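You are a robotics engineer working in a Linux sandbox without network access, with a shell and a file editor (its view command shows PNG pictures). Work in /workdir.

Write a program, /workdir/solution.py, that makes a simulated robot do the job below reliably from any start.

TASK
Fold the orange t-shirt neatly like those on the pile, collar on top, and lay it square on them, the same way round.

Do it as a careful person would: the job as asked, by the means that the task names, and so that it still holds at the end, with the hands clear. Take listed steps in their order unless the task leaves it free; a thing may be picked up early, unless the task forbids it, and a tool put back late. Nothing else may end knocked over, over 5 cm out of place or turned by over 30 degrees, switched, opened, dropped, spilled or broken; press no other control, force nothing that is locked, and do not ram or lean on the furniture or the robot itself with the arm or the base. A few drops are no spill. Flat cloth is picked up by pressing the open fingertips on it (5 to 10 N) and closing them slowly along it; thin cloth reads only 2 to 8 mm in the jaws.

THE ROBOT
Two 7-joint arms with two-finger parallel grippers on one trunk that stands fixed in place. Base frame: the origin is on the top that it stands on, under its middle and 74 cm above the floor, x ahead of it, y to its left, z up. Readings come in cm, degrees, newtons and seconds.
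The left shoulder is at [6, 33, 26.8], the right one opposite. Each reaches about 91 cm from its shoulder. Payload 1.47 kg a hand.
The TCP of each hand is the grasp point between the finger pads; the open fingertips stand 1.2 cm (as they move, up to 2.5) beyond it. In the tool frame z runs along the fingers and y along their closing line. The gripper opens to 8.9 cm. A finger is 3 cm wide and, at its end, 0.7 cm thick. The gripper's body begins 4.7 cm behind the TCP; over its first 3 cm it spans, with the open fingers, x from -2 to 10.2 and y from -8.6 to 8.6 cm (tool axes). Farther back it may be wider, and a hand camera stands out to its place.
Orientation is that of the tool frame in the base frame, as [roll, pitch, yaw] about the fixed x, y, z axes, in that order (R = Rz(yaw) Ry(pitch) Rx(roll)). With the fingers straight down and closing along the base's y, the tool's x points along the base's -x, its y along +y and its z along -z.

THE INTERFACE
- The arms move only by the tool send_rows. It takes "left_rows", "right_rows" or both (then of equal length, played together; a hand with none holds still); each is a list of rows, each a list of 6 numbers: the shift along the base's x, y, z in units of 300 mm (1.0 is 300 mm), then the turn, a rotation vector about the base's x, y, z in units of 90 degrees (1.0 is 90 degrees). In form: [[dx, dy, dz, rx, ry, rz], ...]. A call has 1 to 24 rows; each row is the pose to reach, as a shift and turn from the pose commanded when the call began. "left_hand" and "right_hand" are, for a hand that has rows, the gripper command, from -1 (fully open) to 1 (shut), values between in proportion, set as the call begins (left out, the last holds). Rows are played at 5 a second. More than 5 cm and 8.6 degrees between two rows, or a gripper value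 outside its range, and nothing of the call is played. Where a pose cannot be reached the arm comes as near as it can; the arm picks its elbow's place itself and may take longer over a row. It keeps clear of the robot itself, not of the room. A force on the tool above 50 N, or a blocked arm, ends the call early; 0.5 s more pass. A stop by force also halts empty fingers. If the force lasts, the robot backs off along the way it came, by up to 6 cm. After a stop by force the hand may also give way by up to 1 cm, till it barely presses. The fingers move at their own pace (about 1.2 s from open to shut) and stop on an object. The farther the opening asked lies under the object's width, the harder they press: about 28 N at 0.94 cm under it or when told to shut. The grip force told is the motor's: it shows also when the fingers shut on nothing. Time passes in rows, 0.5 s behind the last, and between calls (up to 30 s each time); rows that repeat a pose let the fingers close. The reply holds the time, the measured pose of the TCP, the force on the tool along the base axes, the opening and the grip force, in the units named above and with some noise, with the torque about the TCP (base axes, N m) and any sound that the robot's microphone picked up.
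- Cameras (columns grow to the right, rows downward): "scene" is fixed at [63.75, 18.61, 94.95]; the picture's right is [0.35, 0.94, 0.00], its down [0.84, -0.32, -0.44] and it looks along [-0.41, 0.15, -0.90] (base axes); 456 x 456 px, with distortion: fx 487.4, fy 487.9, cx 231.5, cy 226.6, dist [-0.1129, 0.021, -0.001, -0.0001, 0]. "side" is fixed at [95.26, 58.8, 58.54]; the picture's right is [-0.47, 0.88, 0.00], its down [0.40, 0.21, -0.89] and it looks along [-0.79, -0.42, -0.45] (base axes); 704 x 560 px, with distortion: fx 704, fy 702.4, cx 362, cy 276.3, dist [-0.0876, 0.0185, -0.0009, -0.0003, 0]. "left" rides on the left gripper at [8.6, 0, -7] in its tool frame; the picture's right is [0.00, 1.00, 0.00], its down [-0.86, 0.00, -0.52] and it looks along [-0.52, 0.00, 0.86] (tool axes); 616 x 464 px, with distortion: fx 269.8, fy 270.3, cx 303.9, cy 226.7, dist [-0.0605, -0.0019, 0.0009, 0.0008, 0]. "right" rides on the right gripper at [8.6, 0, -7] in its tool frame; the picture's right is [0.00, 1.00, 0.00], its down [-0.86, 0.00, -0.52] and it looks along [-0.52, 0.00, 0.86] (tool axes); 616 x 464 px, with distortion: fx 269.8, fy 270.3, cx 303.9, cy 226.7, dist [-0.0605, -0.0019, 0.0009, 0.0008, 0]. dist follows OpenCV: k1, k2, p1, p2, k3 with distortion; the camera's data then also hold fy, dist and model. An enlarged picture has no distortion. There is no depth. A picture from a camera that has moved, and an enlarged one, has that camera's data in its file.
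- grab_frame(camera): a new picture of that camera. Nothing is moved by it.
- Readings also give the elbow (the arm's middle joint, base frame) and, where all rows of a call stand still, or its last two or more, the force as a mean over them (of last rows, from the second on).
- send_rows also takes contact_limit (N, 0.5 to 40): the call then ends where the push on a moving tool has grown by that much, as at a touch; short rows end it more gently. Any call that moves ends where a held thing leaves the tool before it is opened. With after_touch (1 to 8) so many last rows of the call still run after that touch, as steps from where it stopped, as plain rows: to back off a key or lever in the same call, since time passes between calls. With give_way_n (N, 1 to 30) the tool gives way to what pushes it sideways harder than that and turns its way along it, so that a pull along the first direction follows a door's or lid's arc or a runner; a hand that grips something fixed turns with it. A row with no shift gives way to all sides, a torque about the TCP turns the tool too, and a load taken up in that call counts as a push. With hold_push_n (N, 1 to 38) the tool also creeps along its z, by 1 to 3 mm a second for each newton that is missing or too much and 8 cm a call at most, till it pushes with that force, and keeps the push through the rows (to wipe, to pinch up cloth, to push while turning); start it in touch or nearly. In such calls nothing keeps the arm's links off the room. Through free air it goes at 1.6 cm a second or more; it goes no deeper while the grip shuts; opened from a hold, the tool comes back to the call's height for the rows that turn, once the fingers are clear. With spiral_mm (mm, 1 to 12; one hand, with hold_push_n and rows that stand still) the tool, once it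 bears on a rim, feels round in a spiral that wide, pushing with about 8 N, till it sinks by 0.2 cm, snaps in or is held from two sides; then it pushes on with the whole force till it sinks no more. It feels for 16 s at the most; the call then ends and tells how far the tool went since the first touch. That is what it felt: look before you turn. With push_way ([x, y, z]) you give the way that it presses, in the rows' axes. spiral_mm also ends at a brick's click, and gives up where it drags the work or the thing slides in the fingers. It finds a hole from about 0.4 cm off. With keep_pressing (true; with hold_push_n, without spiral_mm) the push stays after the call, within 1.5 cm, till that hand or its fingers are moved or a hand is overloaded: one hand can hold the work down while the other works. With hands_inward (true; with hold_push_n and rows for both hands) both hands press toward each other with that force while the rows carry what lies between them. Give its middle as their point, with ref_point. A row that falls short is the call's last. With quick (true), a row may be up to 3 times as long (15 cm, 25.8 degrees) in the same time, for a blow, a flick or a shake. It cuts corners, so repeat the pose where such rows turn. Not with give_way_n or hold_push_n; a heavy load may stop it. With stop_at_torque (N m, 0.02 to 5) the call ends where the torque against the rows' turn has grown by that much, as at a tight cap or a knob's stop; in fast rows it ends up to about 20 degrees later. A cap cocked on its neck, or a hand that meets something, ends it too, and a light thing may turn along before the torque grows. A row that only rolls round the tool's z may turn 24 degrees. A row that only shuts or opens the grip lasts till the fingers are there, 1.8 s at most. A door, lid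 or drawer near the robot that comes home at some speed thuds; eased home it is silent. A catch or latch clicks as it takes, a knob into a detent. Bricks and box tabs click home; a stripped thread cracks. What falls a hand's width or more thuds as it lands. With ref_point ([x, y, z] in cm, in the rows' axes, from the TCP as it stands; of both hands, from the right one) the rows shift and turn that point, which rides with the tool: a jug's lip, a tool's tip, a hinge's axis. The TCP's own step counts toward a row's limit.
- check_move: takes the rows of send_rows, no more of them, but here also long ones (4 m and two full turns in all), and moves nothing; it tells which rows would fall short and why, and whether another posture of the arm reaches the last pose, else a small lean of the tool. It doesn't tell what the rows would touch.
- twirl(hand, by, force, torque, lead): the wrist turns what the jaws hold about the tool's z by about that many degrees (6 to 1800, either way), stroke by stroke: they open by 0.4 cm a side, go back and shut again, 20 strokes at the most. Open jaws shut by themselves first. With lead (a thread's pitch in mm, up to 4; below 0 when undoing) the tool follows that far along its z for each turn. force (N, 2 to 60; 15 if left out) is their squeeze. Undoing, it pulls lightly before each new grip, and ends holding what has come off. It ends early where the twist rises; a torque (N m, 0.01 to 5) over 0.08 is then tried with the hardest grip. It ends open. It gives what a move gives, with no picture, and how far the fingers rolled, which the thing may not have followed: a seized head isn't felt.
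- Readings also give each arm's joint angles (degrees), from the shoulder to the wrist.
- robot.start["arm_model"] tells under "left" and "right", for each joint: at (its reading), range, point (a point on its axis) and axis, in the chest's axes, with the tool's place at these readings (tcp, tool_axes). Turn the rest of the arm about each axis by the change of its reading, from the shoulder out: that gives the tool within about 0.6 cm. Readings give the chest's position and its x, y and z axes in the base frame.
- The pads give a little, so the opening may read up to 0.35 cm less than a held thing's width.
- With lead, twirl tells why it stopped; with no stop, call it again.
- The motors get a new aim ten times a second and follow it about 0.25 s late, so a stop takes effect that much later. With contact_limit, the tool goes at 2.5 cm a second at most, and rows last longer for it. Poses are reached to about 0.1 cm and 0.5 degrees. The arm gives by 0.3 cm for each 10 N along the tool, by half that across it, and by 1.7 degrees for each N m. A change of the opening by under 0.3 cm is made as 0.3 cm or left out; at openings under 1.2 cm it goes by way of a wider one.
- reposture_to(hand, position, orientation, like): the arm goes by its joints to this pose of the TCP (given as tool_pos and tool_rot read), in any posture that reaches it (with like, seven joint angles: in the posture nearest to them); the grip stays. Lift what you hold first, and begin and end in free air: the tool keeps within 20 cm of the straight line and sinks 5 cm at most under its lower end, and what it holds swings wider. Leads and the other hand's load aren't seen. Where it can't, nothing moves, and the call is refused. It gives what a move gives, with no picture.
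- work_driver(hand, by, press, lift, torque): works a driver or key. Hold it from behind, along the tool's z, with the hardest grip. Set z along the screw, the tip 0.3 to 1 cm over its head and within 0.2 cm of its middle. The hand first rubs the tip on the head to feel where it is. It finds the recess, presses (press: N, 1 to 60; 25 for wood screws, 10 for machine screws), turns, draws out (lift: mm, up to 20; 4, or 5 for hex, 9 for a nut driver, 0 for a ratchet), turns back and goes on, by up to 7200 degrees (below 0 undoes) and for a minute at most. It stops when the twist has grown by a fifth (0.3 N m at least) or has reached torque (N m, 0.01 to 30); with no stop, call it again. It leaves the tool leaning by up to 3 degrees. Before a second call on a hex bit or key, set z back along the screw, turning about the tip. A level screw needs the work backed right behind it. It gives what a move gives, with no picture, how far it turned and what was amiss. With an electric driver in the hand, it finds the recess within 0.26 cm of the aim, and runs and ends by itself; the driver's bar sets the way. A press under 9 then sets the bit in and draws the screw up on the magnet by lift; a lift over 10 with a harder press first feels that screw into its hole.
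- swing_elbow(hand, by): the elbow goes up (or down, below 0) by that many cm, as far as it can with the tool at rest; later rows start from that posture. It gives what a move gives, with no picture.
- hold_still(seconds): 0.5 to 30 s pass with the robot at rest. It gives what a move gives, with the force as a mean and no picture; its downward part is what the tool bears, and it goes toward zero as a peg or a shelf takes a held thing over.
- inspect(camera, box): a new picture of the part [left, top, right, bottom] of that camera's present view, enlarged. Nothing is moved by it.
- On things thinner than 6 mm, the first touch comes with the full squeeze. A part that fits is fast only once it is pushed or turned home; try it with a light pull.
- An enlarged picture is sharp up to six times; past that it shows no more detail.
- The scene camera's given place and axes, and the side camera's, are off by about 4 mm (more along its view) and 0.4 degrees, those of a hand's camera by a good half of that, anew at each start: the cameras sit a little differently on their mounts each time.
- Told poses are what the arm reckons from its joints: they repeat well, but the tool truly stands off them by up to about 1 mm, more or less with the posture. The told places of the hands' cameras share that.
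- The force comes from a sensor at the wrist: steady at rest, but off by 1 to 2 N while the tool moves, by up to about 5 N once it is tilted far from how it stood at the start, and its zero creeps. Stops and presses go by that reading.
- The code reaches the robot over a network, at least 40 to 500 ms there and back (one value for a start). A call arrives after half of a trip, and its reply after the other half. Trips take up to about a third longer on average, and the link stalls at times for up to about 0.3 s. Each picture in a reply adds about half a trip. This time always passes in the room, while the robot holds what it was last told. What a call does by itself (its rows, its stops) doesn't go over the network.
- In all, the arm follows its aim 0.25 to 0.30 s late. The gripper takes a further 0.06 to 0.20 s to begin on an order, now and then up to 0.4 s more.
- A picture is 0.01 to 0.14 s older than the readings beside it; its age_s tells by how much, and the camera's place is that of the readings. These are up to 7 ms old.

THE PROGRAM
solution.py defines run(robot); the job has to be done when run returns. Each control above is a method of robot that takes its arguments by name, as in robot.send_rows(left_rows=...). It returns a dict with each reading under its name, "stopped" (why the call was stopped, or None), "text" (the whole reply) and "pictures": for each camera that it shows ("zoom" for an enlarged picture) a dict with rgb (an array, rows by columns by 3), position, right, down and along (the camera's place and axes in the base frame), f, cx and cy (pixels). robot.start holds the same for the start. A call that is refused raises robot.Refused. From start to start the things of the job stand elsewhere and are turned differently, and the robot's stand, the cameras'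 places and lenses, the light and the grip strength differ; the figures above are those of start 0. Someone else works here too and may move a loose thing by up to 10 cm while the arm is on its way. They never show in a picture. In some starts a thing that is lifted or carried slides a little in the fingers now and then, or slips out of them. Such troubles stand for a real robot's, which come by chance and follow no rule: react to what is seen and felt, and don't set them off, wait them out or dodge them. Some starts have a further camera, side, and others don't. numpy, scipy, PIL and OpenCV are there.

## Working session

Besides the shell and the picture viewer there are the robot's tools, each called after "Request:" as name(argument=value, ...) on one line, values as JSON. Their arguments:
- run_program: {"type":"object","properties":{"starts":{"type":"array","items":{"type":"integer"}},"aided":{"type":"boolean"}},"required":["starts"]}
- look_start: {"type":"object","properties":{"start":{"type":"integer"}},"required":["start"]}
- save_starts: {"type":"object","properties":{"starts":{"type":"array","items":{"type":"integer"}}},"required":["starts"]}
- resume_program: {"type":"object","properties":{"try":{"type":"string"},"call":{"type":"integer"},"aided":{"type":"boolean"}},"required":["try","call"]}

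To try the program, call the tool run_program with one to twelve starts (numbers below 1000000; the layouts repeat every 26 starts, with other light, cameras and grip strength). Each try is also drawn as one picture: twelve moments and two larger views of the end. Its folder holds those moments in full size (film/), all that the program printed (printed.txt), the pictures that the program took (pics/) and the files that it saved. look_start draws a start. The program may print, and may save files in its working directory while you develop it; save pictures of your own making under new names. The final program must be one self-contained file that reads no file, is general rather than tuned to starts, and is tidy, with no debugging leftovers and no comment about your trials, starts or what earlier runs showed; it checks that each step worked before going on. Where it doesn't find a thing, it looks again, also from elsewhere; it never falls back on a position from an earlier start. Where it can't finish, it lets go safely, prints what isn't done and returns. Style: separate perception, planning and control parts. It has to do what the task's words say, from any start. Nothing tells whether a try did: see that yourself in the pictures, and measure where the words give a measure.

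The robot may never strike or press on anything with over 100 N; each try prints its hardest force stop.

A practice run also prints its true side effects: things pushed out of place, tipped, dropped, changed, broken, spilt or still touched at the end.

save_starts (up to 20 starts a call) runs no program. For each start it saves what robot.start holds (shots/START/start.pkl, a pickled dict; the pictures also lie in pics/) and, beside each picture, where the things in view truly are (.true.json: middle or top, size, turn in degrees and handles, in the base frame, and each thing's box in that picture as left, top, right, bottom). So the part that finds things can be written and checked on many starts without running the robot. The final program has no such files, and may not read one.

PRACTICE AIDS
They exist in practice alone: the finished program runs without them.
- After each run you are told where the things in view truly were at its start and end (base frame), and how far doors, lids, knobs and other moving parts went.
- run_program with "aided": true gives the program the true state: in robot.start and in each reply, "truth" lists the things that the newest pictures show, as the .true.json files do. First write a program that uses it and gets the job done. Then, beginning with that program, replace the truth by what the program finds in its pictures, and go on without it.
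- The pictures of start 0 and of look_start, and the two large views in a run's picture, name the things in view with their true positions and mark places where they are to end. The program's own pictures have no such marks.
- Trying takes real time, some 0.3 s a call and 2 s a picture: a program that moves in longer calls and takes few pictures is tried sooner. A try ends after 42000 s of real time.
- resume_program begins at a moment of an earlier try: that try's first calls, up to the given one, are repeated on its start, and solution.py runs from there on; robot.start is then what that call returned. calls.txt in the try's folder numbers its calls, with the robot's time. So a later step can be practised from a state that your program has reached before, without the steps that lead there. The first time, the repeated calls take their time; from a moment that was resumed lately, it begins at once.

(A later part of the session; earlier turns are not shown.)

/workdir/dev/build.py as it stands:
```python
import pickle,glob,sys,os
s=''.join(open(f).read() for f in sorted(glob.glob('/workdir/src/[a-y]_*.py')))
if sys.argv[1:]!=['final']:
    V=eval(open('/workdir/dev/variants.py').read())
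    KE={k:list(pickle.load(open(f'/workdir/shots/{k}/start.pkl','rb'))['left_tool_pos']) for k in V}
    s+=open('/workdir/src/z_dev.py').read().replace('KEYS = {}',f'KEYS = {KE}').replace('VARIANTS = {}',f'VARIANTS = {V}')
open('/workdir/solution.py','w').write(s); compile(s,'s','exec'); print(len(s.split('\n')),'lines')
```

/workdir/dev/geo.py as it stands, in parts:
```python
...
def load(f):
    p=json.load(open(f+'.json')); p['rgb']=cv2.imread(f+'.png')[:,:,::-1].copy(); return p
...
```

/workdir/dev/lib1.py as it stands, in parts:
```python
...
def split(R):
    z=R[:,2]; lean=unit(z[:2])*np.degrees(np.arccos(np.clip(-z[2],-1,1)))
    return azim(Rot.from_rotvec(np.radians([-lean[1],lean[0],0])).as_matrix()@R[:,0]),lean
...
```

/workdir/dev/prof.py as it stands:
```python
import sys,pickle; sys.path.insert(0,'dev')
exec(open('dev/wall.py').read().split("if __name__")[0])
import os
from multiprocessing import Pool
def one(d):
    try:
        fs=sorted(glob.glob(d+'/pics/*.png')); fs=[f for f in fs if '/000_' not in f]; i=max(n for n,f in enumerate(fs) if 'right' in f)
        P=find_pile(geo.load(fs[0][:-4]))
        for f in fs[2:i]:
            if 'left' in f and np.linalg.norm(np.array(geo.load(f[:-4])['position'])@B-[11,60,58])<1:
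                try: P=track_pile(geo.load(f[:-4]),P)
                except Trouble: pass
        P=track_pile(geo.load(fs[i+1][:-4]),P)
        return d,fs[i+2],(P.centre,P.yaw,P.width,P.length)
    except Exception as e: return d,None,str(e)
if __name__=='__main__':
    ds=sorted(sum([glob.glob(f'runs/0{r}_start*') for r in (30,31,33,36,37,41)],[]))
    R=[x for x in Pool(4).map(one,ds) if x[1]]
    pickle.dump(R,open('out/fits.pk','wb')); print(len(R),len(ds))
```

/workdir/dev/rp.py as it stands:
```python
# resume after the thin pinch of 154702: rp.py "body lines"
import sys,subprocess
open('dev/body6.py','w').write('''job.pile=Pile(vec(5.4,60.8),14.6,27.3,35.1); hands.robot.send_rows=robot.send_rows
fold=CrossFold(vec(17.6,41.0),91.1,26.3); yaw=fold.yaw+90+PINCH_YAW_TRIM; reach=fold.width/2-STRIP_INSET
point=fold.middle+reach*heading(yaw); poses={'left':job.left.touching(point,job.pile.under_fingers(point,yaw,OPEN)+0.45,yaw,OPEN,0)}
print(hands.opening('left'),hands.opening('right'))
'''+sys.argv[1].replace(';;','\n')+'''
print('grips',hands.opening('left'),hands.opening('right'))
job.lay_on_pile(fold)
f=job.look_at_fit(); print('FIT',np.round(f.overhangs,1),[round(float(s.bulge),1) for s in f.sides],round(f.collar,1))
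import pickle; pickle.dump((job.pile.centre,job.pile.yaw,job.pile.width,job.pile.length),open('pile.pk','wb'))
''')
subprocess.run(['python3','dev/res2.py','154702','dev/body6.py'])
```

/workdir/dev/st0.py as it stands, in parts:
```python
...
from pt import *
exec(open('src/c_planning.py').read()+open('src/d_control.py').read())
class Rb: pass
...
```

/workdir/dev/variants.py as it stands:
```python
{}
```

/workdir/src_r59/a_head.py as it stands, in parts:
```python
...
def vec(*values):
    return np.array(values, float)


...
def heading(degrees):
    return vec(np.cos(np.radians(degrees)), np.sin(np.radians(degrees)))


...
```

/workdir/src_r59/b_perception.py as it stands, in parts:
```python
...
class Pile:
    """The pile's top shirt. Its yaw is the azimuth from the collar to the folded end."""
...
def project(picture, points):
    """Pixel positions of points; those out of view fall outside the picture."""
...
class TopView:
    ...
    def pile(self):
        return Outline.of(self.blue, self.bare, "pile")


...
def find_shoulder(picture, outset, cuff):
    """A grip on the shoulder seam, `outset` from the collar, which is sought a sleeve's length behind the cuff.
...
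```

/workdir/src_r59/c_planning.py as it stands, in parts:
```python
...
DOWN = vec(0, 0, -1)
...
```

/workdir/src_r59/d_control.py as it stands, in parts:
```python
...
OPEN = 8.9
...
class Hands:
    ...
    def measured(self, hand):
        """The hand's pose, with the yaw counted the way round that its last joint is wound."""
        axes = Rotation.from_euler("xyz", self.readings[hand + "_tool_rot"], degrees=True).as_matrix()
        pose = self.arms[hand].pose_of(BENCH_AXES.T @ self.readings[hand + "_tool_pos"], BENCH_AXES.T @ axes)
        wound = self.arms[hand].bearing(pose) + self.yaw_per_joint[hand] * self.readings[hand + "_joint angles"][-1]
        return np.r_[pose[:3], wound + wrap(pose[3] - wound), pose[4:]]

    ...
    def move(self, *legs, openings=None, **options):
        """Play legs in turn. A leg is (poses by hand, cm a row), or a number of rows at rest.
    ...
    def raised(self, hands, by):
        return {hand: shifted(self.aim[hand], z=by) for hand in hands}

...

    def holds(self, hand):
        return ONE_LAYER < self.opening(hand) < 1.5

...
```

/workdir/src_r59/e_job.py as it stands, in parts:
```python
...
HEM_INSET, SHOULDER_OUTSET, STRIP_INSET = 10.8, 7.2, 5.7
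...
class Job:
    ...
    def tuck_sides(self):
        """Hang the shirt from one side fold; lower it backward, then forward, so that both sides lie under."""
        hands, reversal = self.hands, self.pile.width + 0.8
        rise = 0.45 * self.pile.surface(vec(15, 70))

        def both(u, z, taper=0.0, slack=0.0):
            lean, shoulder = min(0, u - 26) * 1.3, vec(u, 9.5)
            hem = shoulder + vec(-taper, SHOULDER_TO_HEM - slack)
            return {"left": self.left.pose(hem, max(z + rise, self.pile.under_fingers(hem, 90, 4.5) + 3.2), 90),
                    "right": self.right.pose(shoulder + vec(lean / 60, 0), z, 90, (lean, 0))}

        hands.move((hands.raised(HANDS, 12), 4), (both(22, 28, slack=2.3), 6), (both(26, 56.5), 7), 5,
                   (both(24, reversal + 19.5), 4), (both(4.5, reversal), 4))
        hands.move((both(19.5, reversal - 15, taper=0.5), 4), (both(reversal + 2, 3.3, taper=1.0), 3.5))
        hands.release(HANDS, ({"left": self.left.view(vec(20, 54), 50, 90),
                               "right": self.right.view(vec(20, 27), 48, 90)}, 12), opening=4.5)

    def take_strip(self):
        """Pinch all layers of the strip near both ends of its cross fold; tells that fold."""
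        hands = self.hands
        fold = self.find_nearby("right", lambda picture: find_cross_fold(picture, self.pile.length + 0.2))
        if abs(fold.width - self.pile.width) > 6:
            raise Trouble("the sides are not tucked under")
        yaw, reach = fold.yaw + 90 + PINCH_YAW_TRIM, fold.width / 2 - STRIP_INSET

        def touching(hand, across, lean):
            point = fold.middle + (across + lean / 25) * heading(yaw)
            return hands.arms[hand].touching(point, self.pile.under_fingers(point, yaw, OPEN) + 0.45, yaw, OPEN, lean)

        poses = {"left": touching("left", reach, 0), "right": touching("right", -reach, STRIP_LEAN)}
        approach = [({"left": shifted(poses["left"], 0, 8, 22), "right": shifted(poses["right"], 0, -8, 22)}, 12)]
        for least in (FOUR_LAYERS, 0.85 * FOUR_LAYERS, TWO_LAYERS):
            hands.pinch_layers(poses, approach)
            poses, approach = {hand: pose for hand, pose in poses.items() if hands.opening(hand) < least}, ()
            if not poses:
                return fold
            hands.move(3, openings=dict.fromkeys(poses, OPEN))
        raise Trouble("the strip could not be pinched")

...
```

View /workdir/out/a.png

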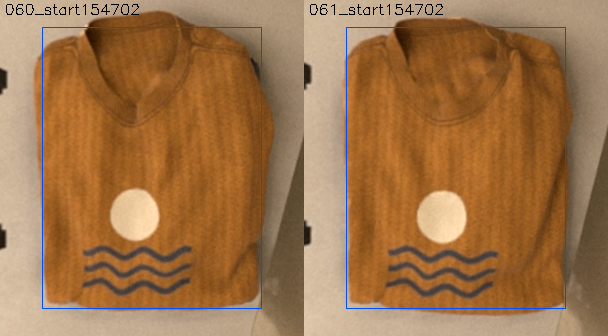

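```bash
cd /workdir && python3 - <<'E'
s=open('src/d_control.py').read()
s=s.replace('''    def holds(self, hand):''','''    def undo_pinch(self, hands, newtons=8.0):
        """Set such a ridge down again and smooth it out with the opening fingers."""
        self.move((self.raised(hands, -3), 3))
        self.move(8, openings=dict.fromkeys(hands, OPEN), hold_push_n=newtons, push_way=DOWN.tolist())
        self.aim.update({hand: self.measured(hand) for hand in hands})

    def holds(self, hand):''')
open('src/d_control.py','w').write(s)
s=open('src/e_job.py').read()
assert s.count("            hands.move(3, openings=dict.fromkeys(poses, OPEN))\n")==1
s=s.replace("            hands.move(3, openings=dict.fromkeys(poses, OPEN))\n","            hands.undo_pinch(poses)\n").replace("self.pile.width + 0.8","self.pile.width + 1.0")
open('src/e_job.py','w').write(s)
E
python3 dev/rp.py "hands.aim['left']=shifted(hands.aim['left'],z=0.05);;hands.undo_pinch(poses);;hands.pinch_layers(poses);;point=fold.middle+(-reach+STRIP_LEAN/25)*heading(yaw);;poses={'right':job.right.touching(point,0.45,yaw,OPEN,STRIP_LEAN)};;hands.undo_pinch(poses);;print(hands.force('right'));;hands.pinch_layers(poses)"
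```

```text
(no output)
```

Request:
resume_program(try="059_start154702", call=42)

```text
start 154702: the program ran to its end; ended at 136 s after 18 calls; force stops 0; side effects: ts pile was pushed out of place; picture: runs/062_start154702/film.png
truly, at the start (base frame, cm): orange t-shirt middle [18.7, 0.2, 2.8], its own corners (two of the hem, then the upper outer ends) [[28.4, 1.4, 0.1], [19.4, 8.7, 1.8], [33.6, -0.5, 0.1], [7.4, -10.4, 0.1]], the middle of its top edge [12.1, 14.8, 1.3], 18% lying open; folded t-shirt middle [40.6, 32.0, 2.9], turned 42.0 degrees; folded t-shirt middle [40.3, 34.0, 0.9], turned 40.0 degrees
truly, at the end (base frame, cm): orange t-shirt middle [47.4, 39.4, 5.6], its own corners (two of the hem, then the upper outer ends) [[35.7, 45.8, 4.2], [38.1, 48.5, 4.4], [45.6, 51.6, 5.6], [39.0, 44.2, 6.6]], the middle of its top edge [28.2, 46.7, 5.8], 28% lying open; folded t-shirt middle [46.1, 39.4, 2.9], turned 59.0 degrees; folded t-shirt middle [44.9, 40.3, 0.9], turned 57.0 degrees
0.48 0.64
[-2.47487373 -0.35355339  7.7       ]
grips 0.64 0.64
FIT [1.8 0.5 1.  0.2] [1.1, 0.6] 0.0
```

```bash
cd /workdir && python3 dev/build.py final && awk 'length>120' solution.py | wc -l && python3 -B -c "import solution" && rm -rf __pycache__ src_r63 && cp -r src src_r63 && cp solution.py dev/sol_r63_final.py && python3 - <<'E'
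L=[19,21,22,23,2,17,12,24,11,7,13,4]
print([ (6100+50*i)*26+l for i,l in enumerate(L)])
E
```

```text
1055 lines
0
[158619, 159921, 161222, 162523, 163802, 165117, 166412, 167724, 169011, 170307, 171613, 172904]
```

Request:
run_program(starts=[158619,159921,161222,162523,163802,165117,166412,167724,169011,170307,171613,172904])

```text
start 158619: the program ran to its end; ended at 132 s after 62 calls; force stops 0; side effects: none; picture: runs/063_start158619/film.png
truly, at the start (base frame, cm): orange t-shirt middle [34.7, 20.7, 2.8], its own corners (two of the hem, then the upper outer ends) [[43.6, 16.8, 0.1], [39.6, 27.7, 1.8], [47.1, 12.5, 0.1], [19.5, 17.3, 0.1]], the middle of its top edge [36.4, 36.6, 1.3], 17% lying open; folded t-shirt middle [62.1, 45.6, 2.9], turned 55.0 degrees
truly, at the end (base frame, cm): orange t-shirt middle [63.1, 45.5, 5.3], its own corners (two of the hem, then the upper outer ends) [[48.1, 48.3, 4.4], [55.1, 58.1, 4.4], [57.3, 51.1, 4.4], [56.5, 53.8, 6.2]], the middle of its top edge [49.1, 56.1, 4.1], 27% lying open; folded t-shirt middle [62.5, 45.6, 2.9], turned 56.0 degrees; folded t-shirt middle [61.0, 46.4, 0.9], turned 54.0 degrees
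The shirt lies folded on the pile.

start 159921: the program ran to its end; ended at 155 s after 68 calls; force stops 0; side effects: none; picture: runs/063_start159921/film.png
truly, at the start (base frame, cm): orange t-shirt middle [33.7, 19.7, 2.8], its own corners (two of the hem, then the upper outer ends) [[43.3, 21.6, 0.1], [33.7, 28.1, 1.8], [48.6, 20.1, 0.1], [23.2, 8.2, 0.1]], the middle of its top edge [26.0, 33.7, 1.3], 18% lying open; folded t-shirt middle [64.5, 46.6, 2.9], turned 51.0 degrees; folded t-shirt middle [63.3, 47.7, 0.9], turned 48.0 degrees
truly, at the end (base frame, cm): orange t-shirt middle [65.3, 44.4, 5.3], its own corners (two of the hem, then the upper outer ends) [[50.5, 46.6, 5.4], [56.7, 57.8, 4.4], [57.5, 47.4, 4.5], [56.9, 51.7, 4.6]], the middle of its top edge [50.5, 55.3, 4.1], 28% lying open; folded t-shirt middle [64.6, 46.2, 2.9], turned 53.0 degrees; folded t-shirt middle [62.8, 46.7, 0.9], turned 52.0 degrees
The shirt lies folded on the pile.

start 161222: the program ran to its end; ended at 137 s after 61 calls; force stops 0; side effects: none; picture: runs/063_start161222/film.png
truly, at the start (base frame, cm): orange t-shirt middle [31.6, 23.6, 2.8], its own corners (two of the hem, then the upper outer ends) [[41.3, 22.5, 0.1], [34.2, 31.7, 1.8], [45.9, 19.4, 0.1], [18.1, 16.0, 0.1]], the middle of its top edge [28.6, 39.4, 1.3], 17% lying open; folded t-shirt middle [60.7, 48.7, 2.9], turned 44.0 degrees; folded t-shirt middle [60.2, 50.6, 0.9], turned 41.0 degrees
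truly, at the end (base frame, cm): orange t-shirt middle [61.8, 46.5, 5.5], its own corners (two of the hem, then the upper outer ends) [[49.5, 50.1, 5.4], [55.7, 62.4, 4.4], [58.8, 51.8, 4.4], [55.9, 55.4, 5.7]], the middle of its top edge [48.5, 58.5, 4.1], 26% lying open; folded t-shirt middle [60.6, 47.8, 2.9], turned 47.0 degrees; folded t-shirt middle [59.5, 49.2, 0.9], turned 45.0 degrees
The shirt lies folded on the pile.

start 162523: the program ran to its end; ended at 140 s after 66 calls; force stops 0; side effects: none; picture: runs/063_start162523/film.png
truly, at the start (base frame, cm): orange t-shirt middle [31.5, 23.8, 2.8], its own corners (two of the hem, then the upper outer ends) [[41.3, 23.2, 0.1], [33.7, 32.0, 1.8], [46.0, 20.4, 0.1], [18.4, 15.5, 0.1]], the middle of its top edge [27.8, 39.4, 1.3], 18% lying open; folded t-shirt middle [63.4, 50.4, 2.9], turned 34.0 degrees; folded t-shirt middle [63.0, 52.0, 0.9], turned 31.0 degrees
truly, at the end (base frame, cm): orange t-shirt middle [63.5, 49.1, 5.5], its own corners (two of the hem, then the upper outer ends) [[51.3, 57.4, 4.9], [59.5, 62.2, 4.5], [60.4, 56.7, 4.6], [58.5, 59.2, 6.0]], the middle of its top edge [53.2, 63.2, 4.1], 25% lying open; folded t-shirt middle [62.8, 49.8, 2.9], turned 36.0 degrees; folded t-shirt middle [61.7, 51.3, 0.9], turned 36.0 degrees
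The shirt lies folded on the pile.

start 163802: the program ran to its end; ended at 116 s after 54 calls; force stops 0; side effects: none; picture: runs/063_start163802/film.png
truly, at the start (base frame, cm): orange t-shirt middle [18.7, 0.2, 2.8], its own corners (two of the hem, then the upper outer ends) [[28.4, 1.4, 0.1], [19.4, 8.7, 1.8], [33.6, -0.5, 0.1], [7.4, -10.4, 0.1]], the middle of its top edge [12.1, 14.8, 1.3], 18% lying open; folded t-shirt middle [40.6, 32.0, 2.9], turned 42.0 degrees; folded t-shirt middle [40.3, 34.0, 0.9], turned 40.0 degrees
truly, at the end (base frame, cm): orange t-shirt middle [40.3, 30.4, 5.5], its own corners (two of the hem, then the upper outer ends) [[25.9, 35.7, 4.7], [32.8, 44.9, 4.4], [38.1, 39.4, 6.3], [34.6, 39.3, 5.5]], the middle of its top edge [27.6, 42.2, 4.1], 26% lying open; folded t-shirt middle [40.2, 32.3, 2.9], turned 45.0 degrees; folded t-shirt middle [39.2, 33.9, 0.9], turned 43.0 degrees
The shirt lies folded on the pile.

start 165117: the program ran to its end; ended at 148 s after 62 calls; force stops 0; side effects: none; picture: runs/063_start165117/film.png
truly, at the start (base frame, cm): orange t-shirt middle [36.9, 19.9, 2.8], its own corners (two of the hem, then the upper outer ends) [[46.3, 17.2, 0.1], [40.8, 27.4, 1.8], [50.4, 13.4, 0.1], [22.3, 14.5, 0.1]], the middle of its top edge [36.6, 35.9, 1.3], 18% lying open; folded t-shirt middle [58.1, 55.9, 2.9], turned 33.0 degrees; folded t-shirt middle [57.7, 57.4, 0.9], turned 30.0 degrees
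truly, at the end (base frame, cm): orange t-shirt middle [58.0, 54.1, 5.3], its own corners (two of the hem, then the upper outer ends) [[45.8, 62.9, 4.6], [56.4, 71.3, 4.4], [55.4, 62.0, 4.4], [53.6, 64.5, 5.5]], the middle of its top edge [46.8, 68.0, 4.1], 26% lying open; folded t-shirt middle [57.8, 54.7, 2.9], turned 36.0 degrees; folded t-shirt middle [57.3, 56.6, 0.9], turned 35.0 degrees
The shirt lies folded on the pile.

start 166412: the program ran to its end; ended at 177 s after 71 calls; force stops 0; side effects: none; picture: runs/063_start166412/film.png
truly, at the start (base frame, cm): orange t-shirt middle [20.7, 0.4, 2.8], its own corners (two of the hem, then the upper outer ends) [[30.4, 1.1, 0.1], [21.8, 8.8, 1.8], [35.5, -1.1, 0.1], [8.7, -9.6, 0.1]], the middle of its top edge [14.9, 15.4, 1.3], 18% lying open; folded t-shirt middle [43.8, 27.2, 2.9], turned 48.0 degrees; folded t-shirt middle [42.9, 28.7, 0.9], turned 46.0 degrees
truly, at the end (base frame, cm): orange t-shirt middle [46.2, 27.1, 5.5], its own corners (two of the hem, then the upper outer ends) [[34.6, 32.4, 5.1], [38.7, 37.8, 4.3], [38.6, 36.0, 4.9], [40.0, 32.8, 6.5]], the middle of its top edge [27.8, 36.7, 5.8], 29% lying open; folded t-shirt middle [43.8, 27.1, 2.9], turned 51.0 degrees; folded t-shirt middle [42.2, 27.8, 0.9], turned 50.0 degrees
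The shirt lies folded on the pile.

start 167724: the program ran to its end; ended at 142 s after 69 calls; force stops 0; side effects: none; picture: runs/063_start167724/film.png
truly, at the start (base frame, cm): orange t-shirt middle [38.6, 23.2, 2.8], its own corners (two of the hem, then the upper outer ends) [[48.3, 24.8, 0.1], [38.9, 31.7, 1.8], [53.5, 23.0, 0.1], [27.7, 12.1, 0.1]], the middle of its top edge [31.4, 37.5, 1.3], 18% lying open; folded t-shirt middle [63.3, 46.0, 2.9], turned 41.0 degrees; folded t-shirt middle [63.1, 48.1, 0.9], turned 38.0 degrees
truly, at the end (base frame, cm): orange t-shirt middle [64.0, 43.5, 5.5], its own corners (two of the hem, then the upper outer ends) [[47.3, 48.0, 4.9], [56.6, 56.2, 4.5], [58.5, 50.1, 4.7], [61.8, 53.5, 7.6]], the middle of its top edge [49.7, 55.5, 4.1], 25% lying open; folded t-shirt middle [63.1, 45.2, 2.9], turned 45.0 degrees; folded t-shirt middle [62.1, 46.8, 0.9], turned 43.0 degrees
The shirt lies folded on the pile.

start 169011: the program ran to its end; ended at 148 s after 61 calls; force stops 0; side effects: none; picture: runs/063_start169011/film.png
truly, at the start (base frame, cm): orange t-shirt middle [36.0, 20.5, 2.8], its own corners (two of the hem, then the upper outer ends) [[45.8, 20.2, 0.1], [37.9, 28.7, 1.8], [50.6, 17.5, 0.1], [23.2, 11.7, 0.1]], the middle of its top edge [31.7, 35.9, 1.3], 18% lying open; folded t-shirt middle [62.8, 46.7, 2.9], turned 59.0 degrees; folded t-shirt middle [61.7, 47.7, 0.9], turned 56.0 degrees
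truly, at the end (base frame, cm): orange t-shirt middle [64.0, 46.3, 5.4], its own corners (two of the hem, then the upper outer ends) [[50.2, 47.3, 5.0], [58.2, 60.6, 4.5], [58.1, 52.2, 4.5], [54.7, 53.1, 5.4]], the middle of its top edge [50.8, 57.5, 4.1], 27% lying open; folded t-shirt middle [63.0, 46.7, 2.9], turned 59.0 degrees; folded t-shirt middle [61.7, 47.6, 0.9], turned 57.0 degrees
Not done: the collar is 3.3 cm off the middle

start 170307: the program ran to its end; ended at 125 s after 56 calls; force stops 0; side effects: none; picture: runs/063_start170307/film.png
truly, at the start (base frame, cm): orange t-shirt middle [30.6, 19.4, 2.8], its own corners (two of the hem, then the upper outer ends) [[40.2, 21.4, 0.1], [30.5, 27.9, 1.8], [45.5, 19.9, 0.1], [20.2, 7.8, 0.1]], the middle of its top edge [22.8, 33.4, 1.3], 18% lying open; folded t-shirt middle [55.2, 46.0, 2.9], turned 38.0 degrees; folded t-shirt middle [55.1, 48.0, 0.9], turned 35.0 degrees
truly, at the end (base frame, cm): orange t-shirt middle [56.7, 43.4, 5.5], its own corners (two of the hem, then the upper outer ends) [[45.3, 52.4, 5.9], [50.9, 56.9, 6.9], [51.9, 50.6, 5.0], [55.5, 53.3, 7.6]], the middle of its top edge [45.5, 57.1, 4.1], 25% lying open; folded t-shirt middle [55.8, 44.5, 2.9], turned 39.0 degrees
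The shirt lies folded on the pile.

start 171613: the program ran to its end; ended at 155 s after 72 calls; force stops 0; side effects: none; picture: runs/063_start171613/film.png
truly, at the start (base frame, cm): orange t-shirt middle [32.2, 28.9, 2.8], its own corners (two of the hem, then the upper outer ends) [[41.9, 30.5, 0.1], [32.6, 37.4, 1.8], [47.2, 28.7, 0.1], [21.3, 17.9, 0.1]], the middle of its top edge [25.2, 43.3, 1.3], 18% lying open; folded t-shirt middle [55.8, 53.5, 2.9], turned 59.0 degrees; folded t-shirt middle [54.7, 54.5, 0.9], turned 56.0 degrees
truly, at the end (base frame, cm): orange t-shirt middle [56.8, 51.8, 5.3], its own corners (two of the hem, then the upper outer ends) [[44.3, 55.5, 4.6], [52.8, 67.1, 4.9], [51.4, 60.2, 4.5], [48.0, 58.2, 5.4]], the middle of its top edge [39.2, 59.8, 4.1], 28% lying open; folded t-shirt middle [56.2, 52.9, 2.9], turned 59.0 degrees; folded t-shirt middle [54.5, 53.4, 0.9], turned 57.0 degrees
Not done: the collar is 2.8 cm off the middle

start 172904: the program ran to its end; ended at 135 s after 56 calls; force stops 0; side effects: none; picture: runs/063_start172904/film.png
truly, at the start (base frame, cm): orange t-shirt middle [39.0, 18.2, 2.8], its own corners (two of the hem, then the upper outer ends) [[48.6, 16.3, 0.1], [42.3, 26.0, 1.8], [53.0, 12.8, 0.1], [24.9, 11.6, 0.1]], the middle of its top edge [37.4, 34.1, 1.3], 18% lying open; folded t-shirt middle [59.1, 55.6, 2.9], turned 67.0 degrees; folded t-shirt middle [58.5, 57.1, 0.9], turned 64.0 degrees
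truly, at the end (base frame, cm): orange t-shirt middle [61.0, 53.8, 5.4], its own corners (two of the hem, then the upper outer ends) [[45.8, 53.3, 6.2], [52.5, 64.3, 4.6], [54.6, 59.5, 4.4], [52.7, 59.1, 6.3]], the middle of its top edge [44.7, 61.2, 4.1], 28% lying open; folded t-shirt middle [59.8, 54.7, 2.9], turned 64.0 degrees; folded t-shirt middle [58.5, 55.2, 0.9], turned 62.0 degrees
The shirt lies folded on the pile.
```

```bash
cd /workdir && python3 dev/fin2.py 063 158619:62.5,45.6,56 159921:64.6,46.2,53 161222:60.6,47.8,47 162523:62.8,49.8,36 163802:40.2,32.3,45 165117:57.8,54.7,36 166412:43.8,27.1,51 167724:63.1,45.2,45 169011:63.0,46.7,59 170307:55.8,44.5,39 171613:56.2,52.9,59 172904:59.8,54.7,64 && python3 -c "
import cv2; a=cv2.imread('out/a.png'); cv2.imwrite('out/a.png',cv2.resize(a,None,fx=.8,fy=.8,interpolation=cv2.INTER_AREA))"; python3 - <<'E'
import numpy as np
for k,t,p,a in [(158619,(49.1,56.1),(62.5,45.6),56),(159921,(50.5,55.3),(64.6,46.2),53),(161222,(48.5,58.5),(60.6,47.8),47),(162523,(53.2,63.2),(62.8,49.8),36),(163802,(27.6,42.2),(40.2,32.3),45),(165117,(46.8,68),(57.8,54.7),36),(166412,(27.8,36.7),(43.8,27.1),51),(167724,(49.7,55.5),(63.1,45.2),45),(169011,(50.8,57.5),(63,46.7),59),(170307,(45.5,57.1),(55.8,44.5),39),(171613,(39.2,59.8),(56.2,52.9),59),(172904,(44.7,61.2),(59.8,54.7),64)]:
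    print(k,round(float((np.array(t)-p)@[np.cos(np.radians(a)),np.sin(np.radians(a))]),1),end='; ')
E
```

```text
runs/063_start158619 overhangs collar,fold,near,far [1.0, -0.4, -0.7, 0.7]
runs/063_start159921 overhangs collar,fold,near,far [0.4, 1.0, 1.8, -0.3]
runs/063_start161222 overhangs collar,fold,near,far [-0.8, 0.7, -0.2, 0.7]
runs/063_start162523 overhangs collar,fold,near,far [0.1, 0.1, -1.0, -0.2]
runs/063_start163802 overhangs collar,fold,near,far [-0.5, 0.3, 1.6, -0.9]
runs/063_start165117 overhangs collar,fold,near,far [0.9, -0.3, 0.0, 0.1]
runs/063_start166412 overhangs collar,fold,near,far [1.0, 1.2, 0.9, 1.2]
runs/063_start167724 overhangs collar,fold,near,far [-0.4, 1.2, 0.4, -1.2]
runs/063_start169011 overhangs collar,fold,near,far [0.8, -0.1, 0.1, 1.0]
runs/063_start170307 overhangs collar,fold,near,far [-0.6, 0.4, -0.5, -0.6]
runs/063_start171613 overhangs collar,fold,near,far [1.8, 0.7, 1.0, 0.4]
runs/063_start172904 overhangs collar,fold,near,far [0.0, 0.8, 1.5, 0.2]
158619 1.2; 159921 -1.2; 161222 -0.4; 162523 0.1; 163802 -1.9; 165117 -1.1; 166412 -2.6; 167724 -2.2; 169011 3.0; 170307 -0.1; 171613 -2.8; 172904 -0.8; 
```

View /workdir/out/a.png

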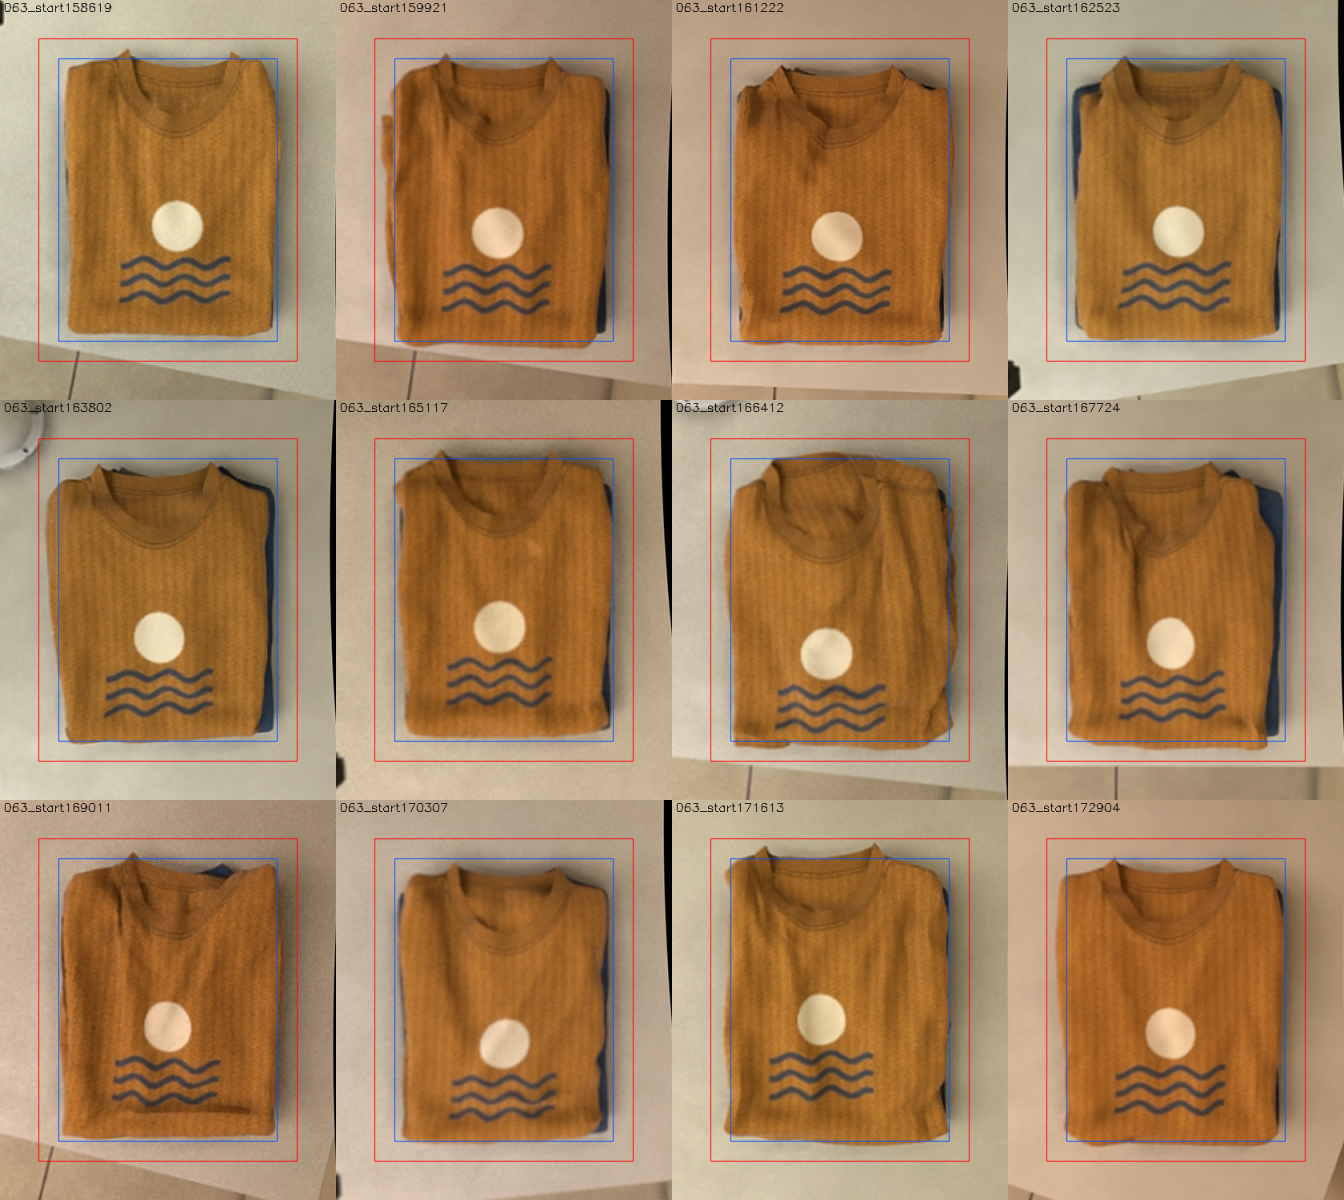

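```bash
cd /workdir && cat > dev/stg.py <<'E'
# hem, shoulder, strip and first fit pictures: stg.py RUN...
import sys,pickle; sys.path.insert(0,'dev'); A=sys.argv[1:]; sys.argv=['x']
exec(open('dev/prof.py').read().split("if __name__=='__main__'")[0])
def orth(p,u0,u1,v0,v1,S,z=.5):
    v,u=np.meshgrid(np.arange(v0,v1,1/S),np.arange(u0,u1,1/S),indexing='ij')
    col,row=project(p,np.stack([u,v,np.full_like(u,z)],-1)); im=cv2.remap(p['rgb'],col,row,cv2.INTER_CUBIC)
    return np.clip(im.astype(float)*225/np.percentile(im[...,0],97),0,255).astype(np.uint8)[:,:,::-1].copy(),(lambda q:(int((q[0]-u0)*S),int((q[1]-v0)*S)))
C=[]
for k in A:
    d=glob.glob('runs/*'+k)[0]; fs=[f for f in sorted(glob.glob(d+'/pics/*.png')) if '/000_' not in f]; R=[f for f in fs if 'right' in f]; S=7
    p=geo.load(R[-2][:-4]); a,px=orth(p,-6,38,6,36,S)
    try: g=find_shoulder(p,SHOULDER_OUTSET,vec(35,15)); cv2.circle(a,px(g.point),4,(0,120,0),-1)
    except Trouble: pass
    b,_=orth(geo.load(R[-1][:-4]),-4,40,2,50,S,1); _,f,P=one(d); P=Pile(*P)
    X,Y=np.meshgrid(np.arange(-21,21,1/S),np.arange(-22,22,1/S),indexing='ij'); pts=P.centre+X[...,None]*heading(P.yaw)-Y[...,None]*heading(P.yaw+90)
    p=geo.load(f[:-4]); col,row=project(p,np.concatenate([pts,np.full(X.shape+(1,),5.6)],-1)); c=cv2.remap(p['rgb'],col,row,cv2.INTER_CUBIC)
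    c=np.clip(c.astype(float)*215/np.percentile(c[...,0],97),0,255).astype(np.uint8)[:,:,::-1].copy()
    cv2.rectangle(c,(int((22-13.65)*S),int((21-17.6)*S)),(int((22+13.65)*S),int((21+17.6)*S)),(255,80,0),1)
    im=np.vstack([x[:,:308] for x in(a,b,c)]); cv2.putText(im,d[5:],(4,14),0,.5,(0,0,0),1); C.append(im)
cv2.imwrite('out/a.png',np.hstack(C))
E
python3 dev/stg.py 166412 169011 171613 167724 059_start154702 127411
```

```text
Traceback (most recent call last):
  File "/workdir/dev/stg.py", line 11, in <module>
    p=geo.load(R[-2][:-4]); a,px=orth(p,-6,38,6,36,S)
               ~^^^^
IndexError: list index out of range
```

View /workdir/out/a.png

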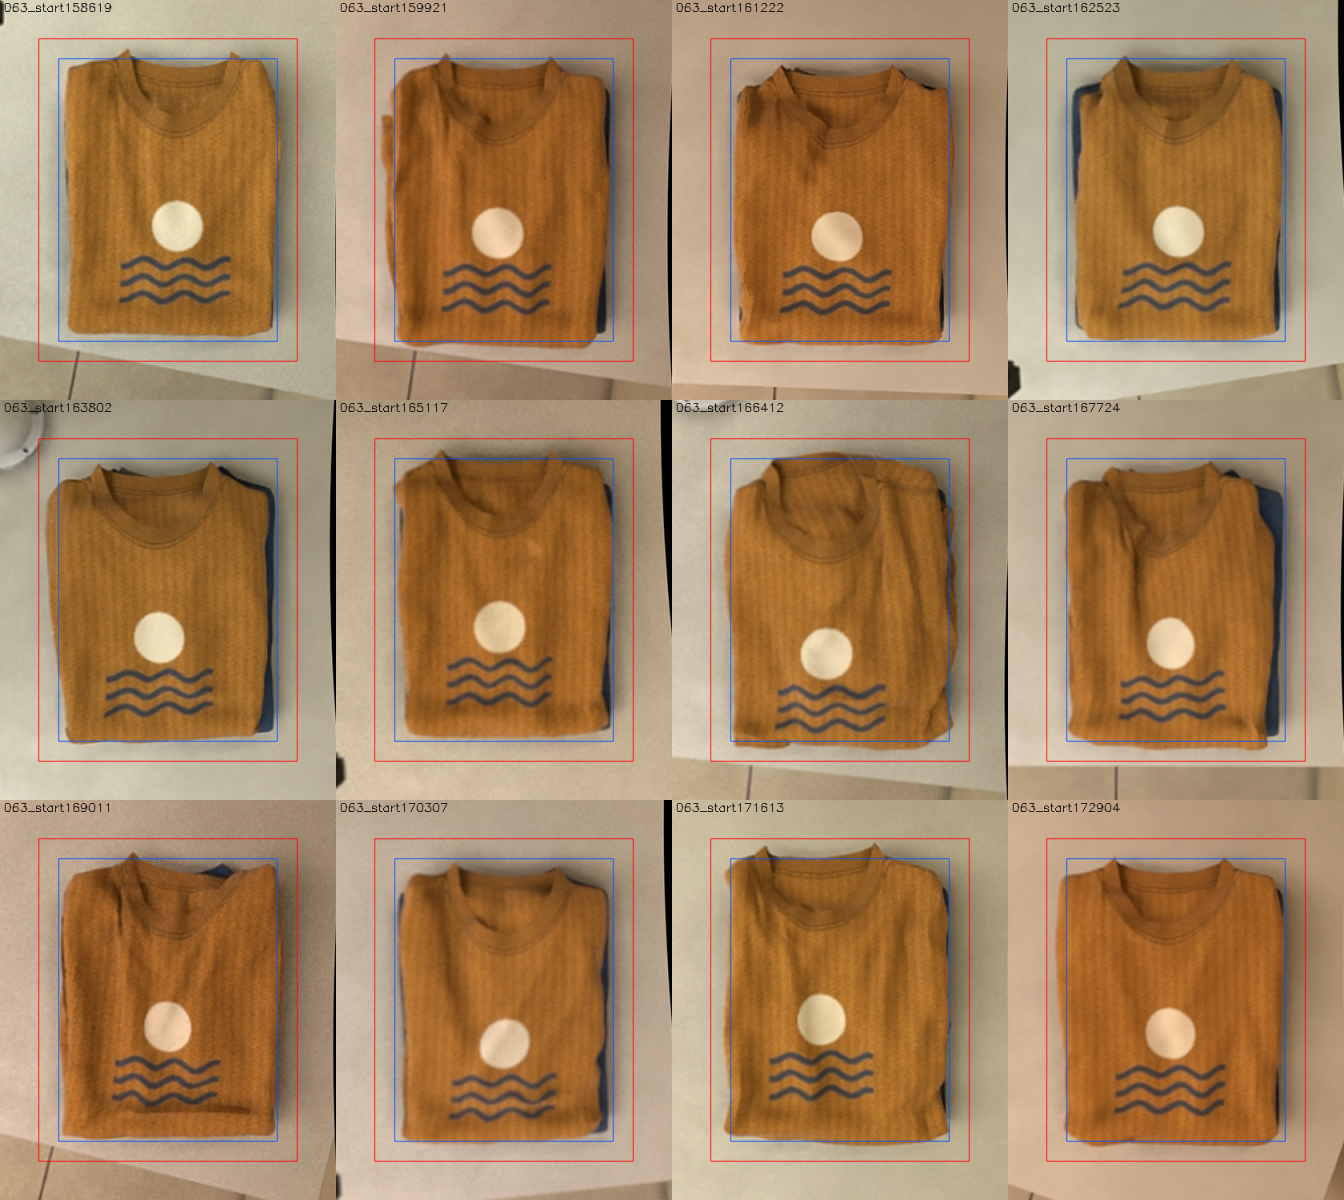

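```bash
cd /workdir && python3 dev/stg.py 063_start166412 063_start169011 063_start171613 063_start167724 059_start154702 054_start127411
```

```text
(no output)
```

View /workdir/out/a.png

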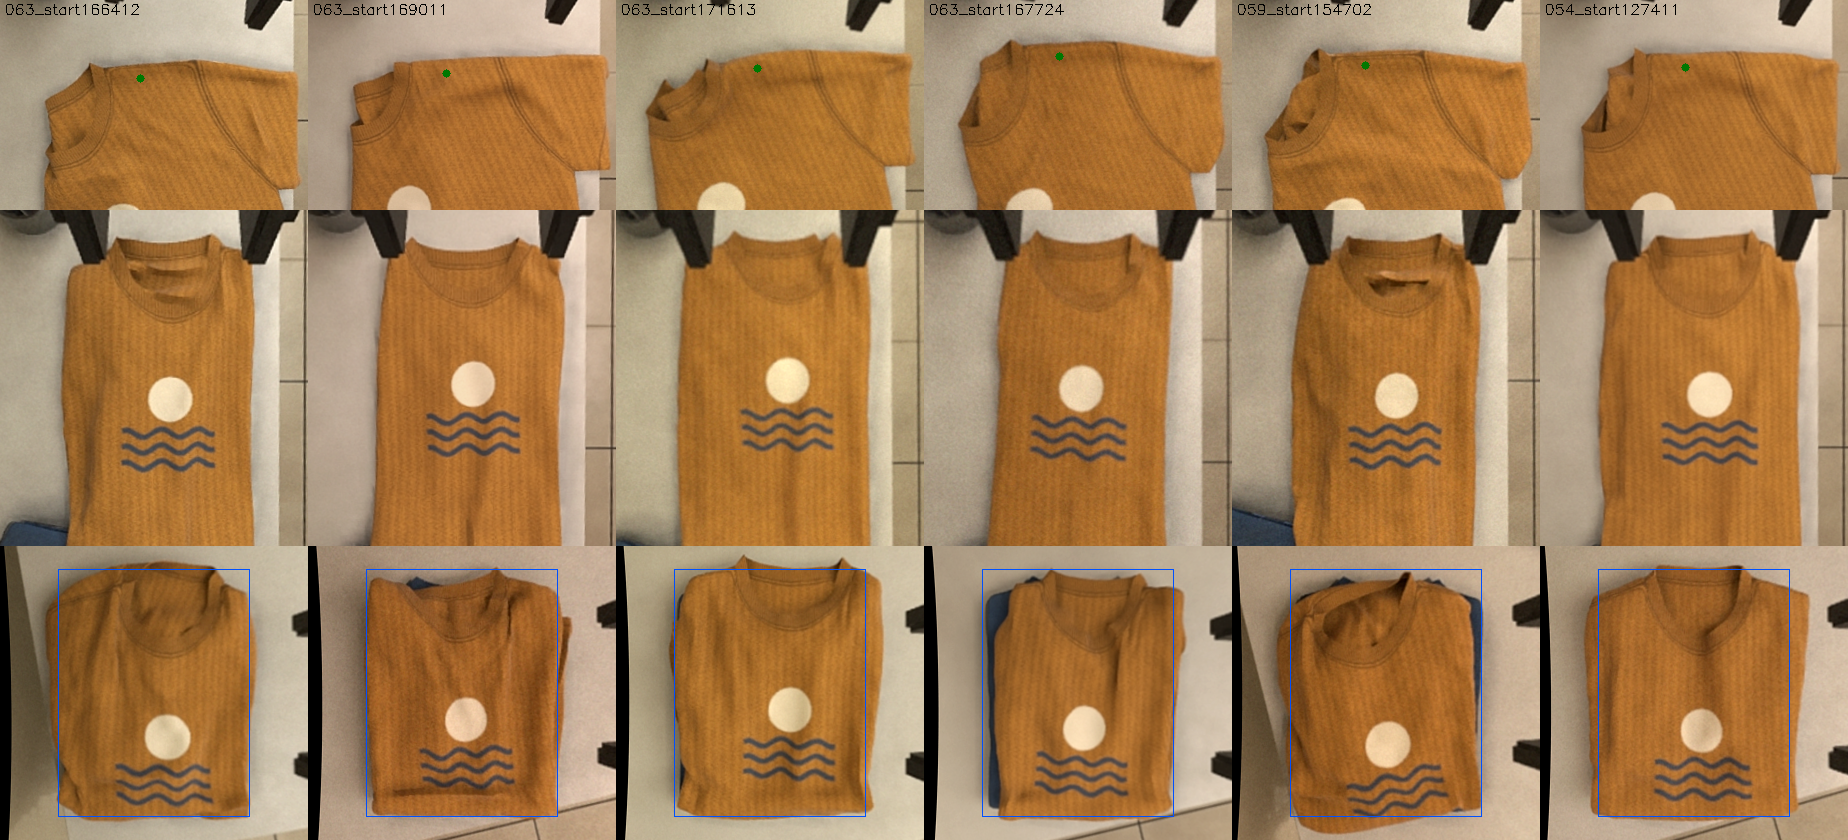

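```bash
cd /workdir; ls; ls runs | tail -30; wc -l src/*.py; cat src/a_head.py
```

```text
dev
out
pics
runs
shots
solution.py
src
src_r11
src_r15
src_r18
src_r23
src_r24
src_r26
src_r30
src_r33
src_r36
src_r37
src_r54
src_r59
src_r63
start0
056_start133908
057_start128724
058_start127411
059_start140400
059_start141704
059_start143006
059_start144307
059_start145609
059_start146910
059_start148214
059_start149515
059_start150816
059_start152118
059_start153425
059_start154702
060_start154702
061_start154702
062_start154702
063_start158619
063_start159921
063_start161222
063_start162523
063_start163802
063_start165117
063_start166412
063_start167724
063_start169011
063_start170307
063_start171613
063_start172904
   56 src/a_head.py
  332 src/b_perception.py
  172 src/c_planning.py
  179 src/d_control.py
  315 src/e_job.py
   87 src/z_dev.py
 1141 total
"""Fold the crumpled t-shirt and lay it square on the pile.

The shirt is spread by its two sleeve tips, hung from one of its side fold lines and laid down with a
reversal, which tucks both sides under. The strip is then lifted at its cross fold, laid on the pile and patted
square. The pile is slid within reach of both hands for this, and slid back afterward.

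All places are in bench axes, in cm: u toward the bench's front edge, v along the bench, z up.
Azimuths are in degrees from u toward v.
"""
from contextlib import suppress
from dataclasses import dataclass, replace

import cv2
import numpy as np
from scipy.spatial.transform import Rotation

BENCH_AXES = Rotation.from_euler("z", -45, degrees=True).as_matrix()
HANDS = ("left", "right")


class Trouble(Exception):
    """A step did not work."""


class Stopped(Trouble):
    """A move ended before its last pose."""


def vec(*values):
    return np.array(values, float)


def unit(vector):
    return np.asarray(vector, float) / (np.linalg.norm(vector) + 1e-9)


def heading(degrees):
    return vec(np.cos(np.radians(degrees)), np.sin(np.radians(degrees)))


def azimuth(vector):
    return float(np.degrees(np.arctan2(vector[1], vector[0])))


def left_of(direction):
    return vec(-direction[1], direction[0])


def wrap(degrees):
    return (degrees + 180) % 360 - 180


def at(point, z):
    return vec(point[0], point[1], z)
```

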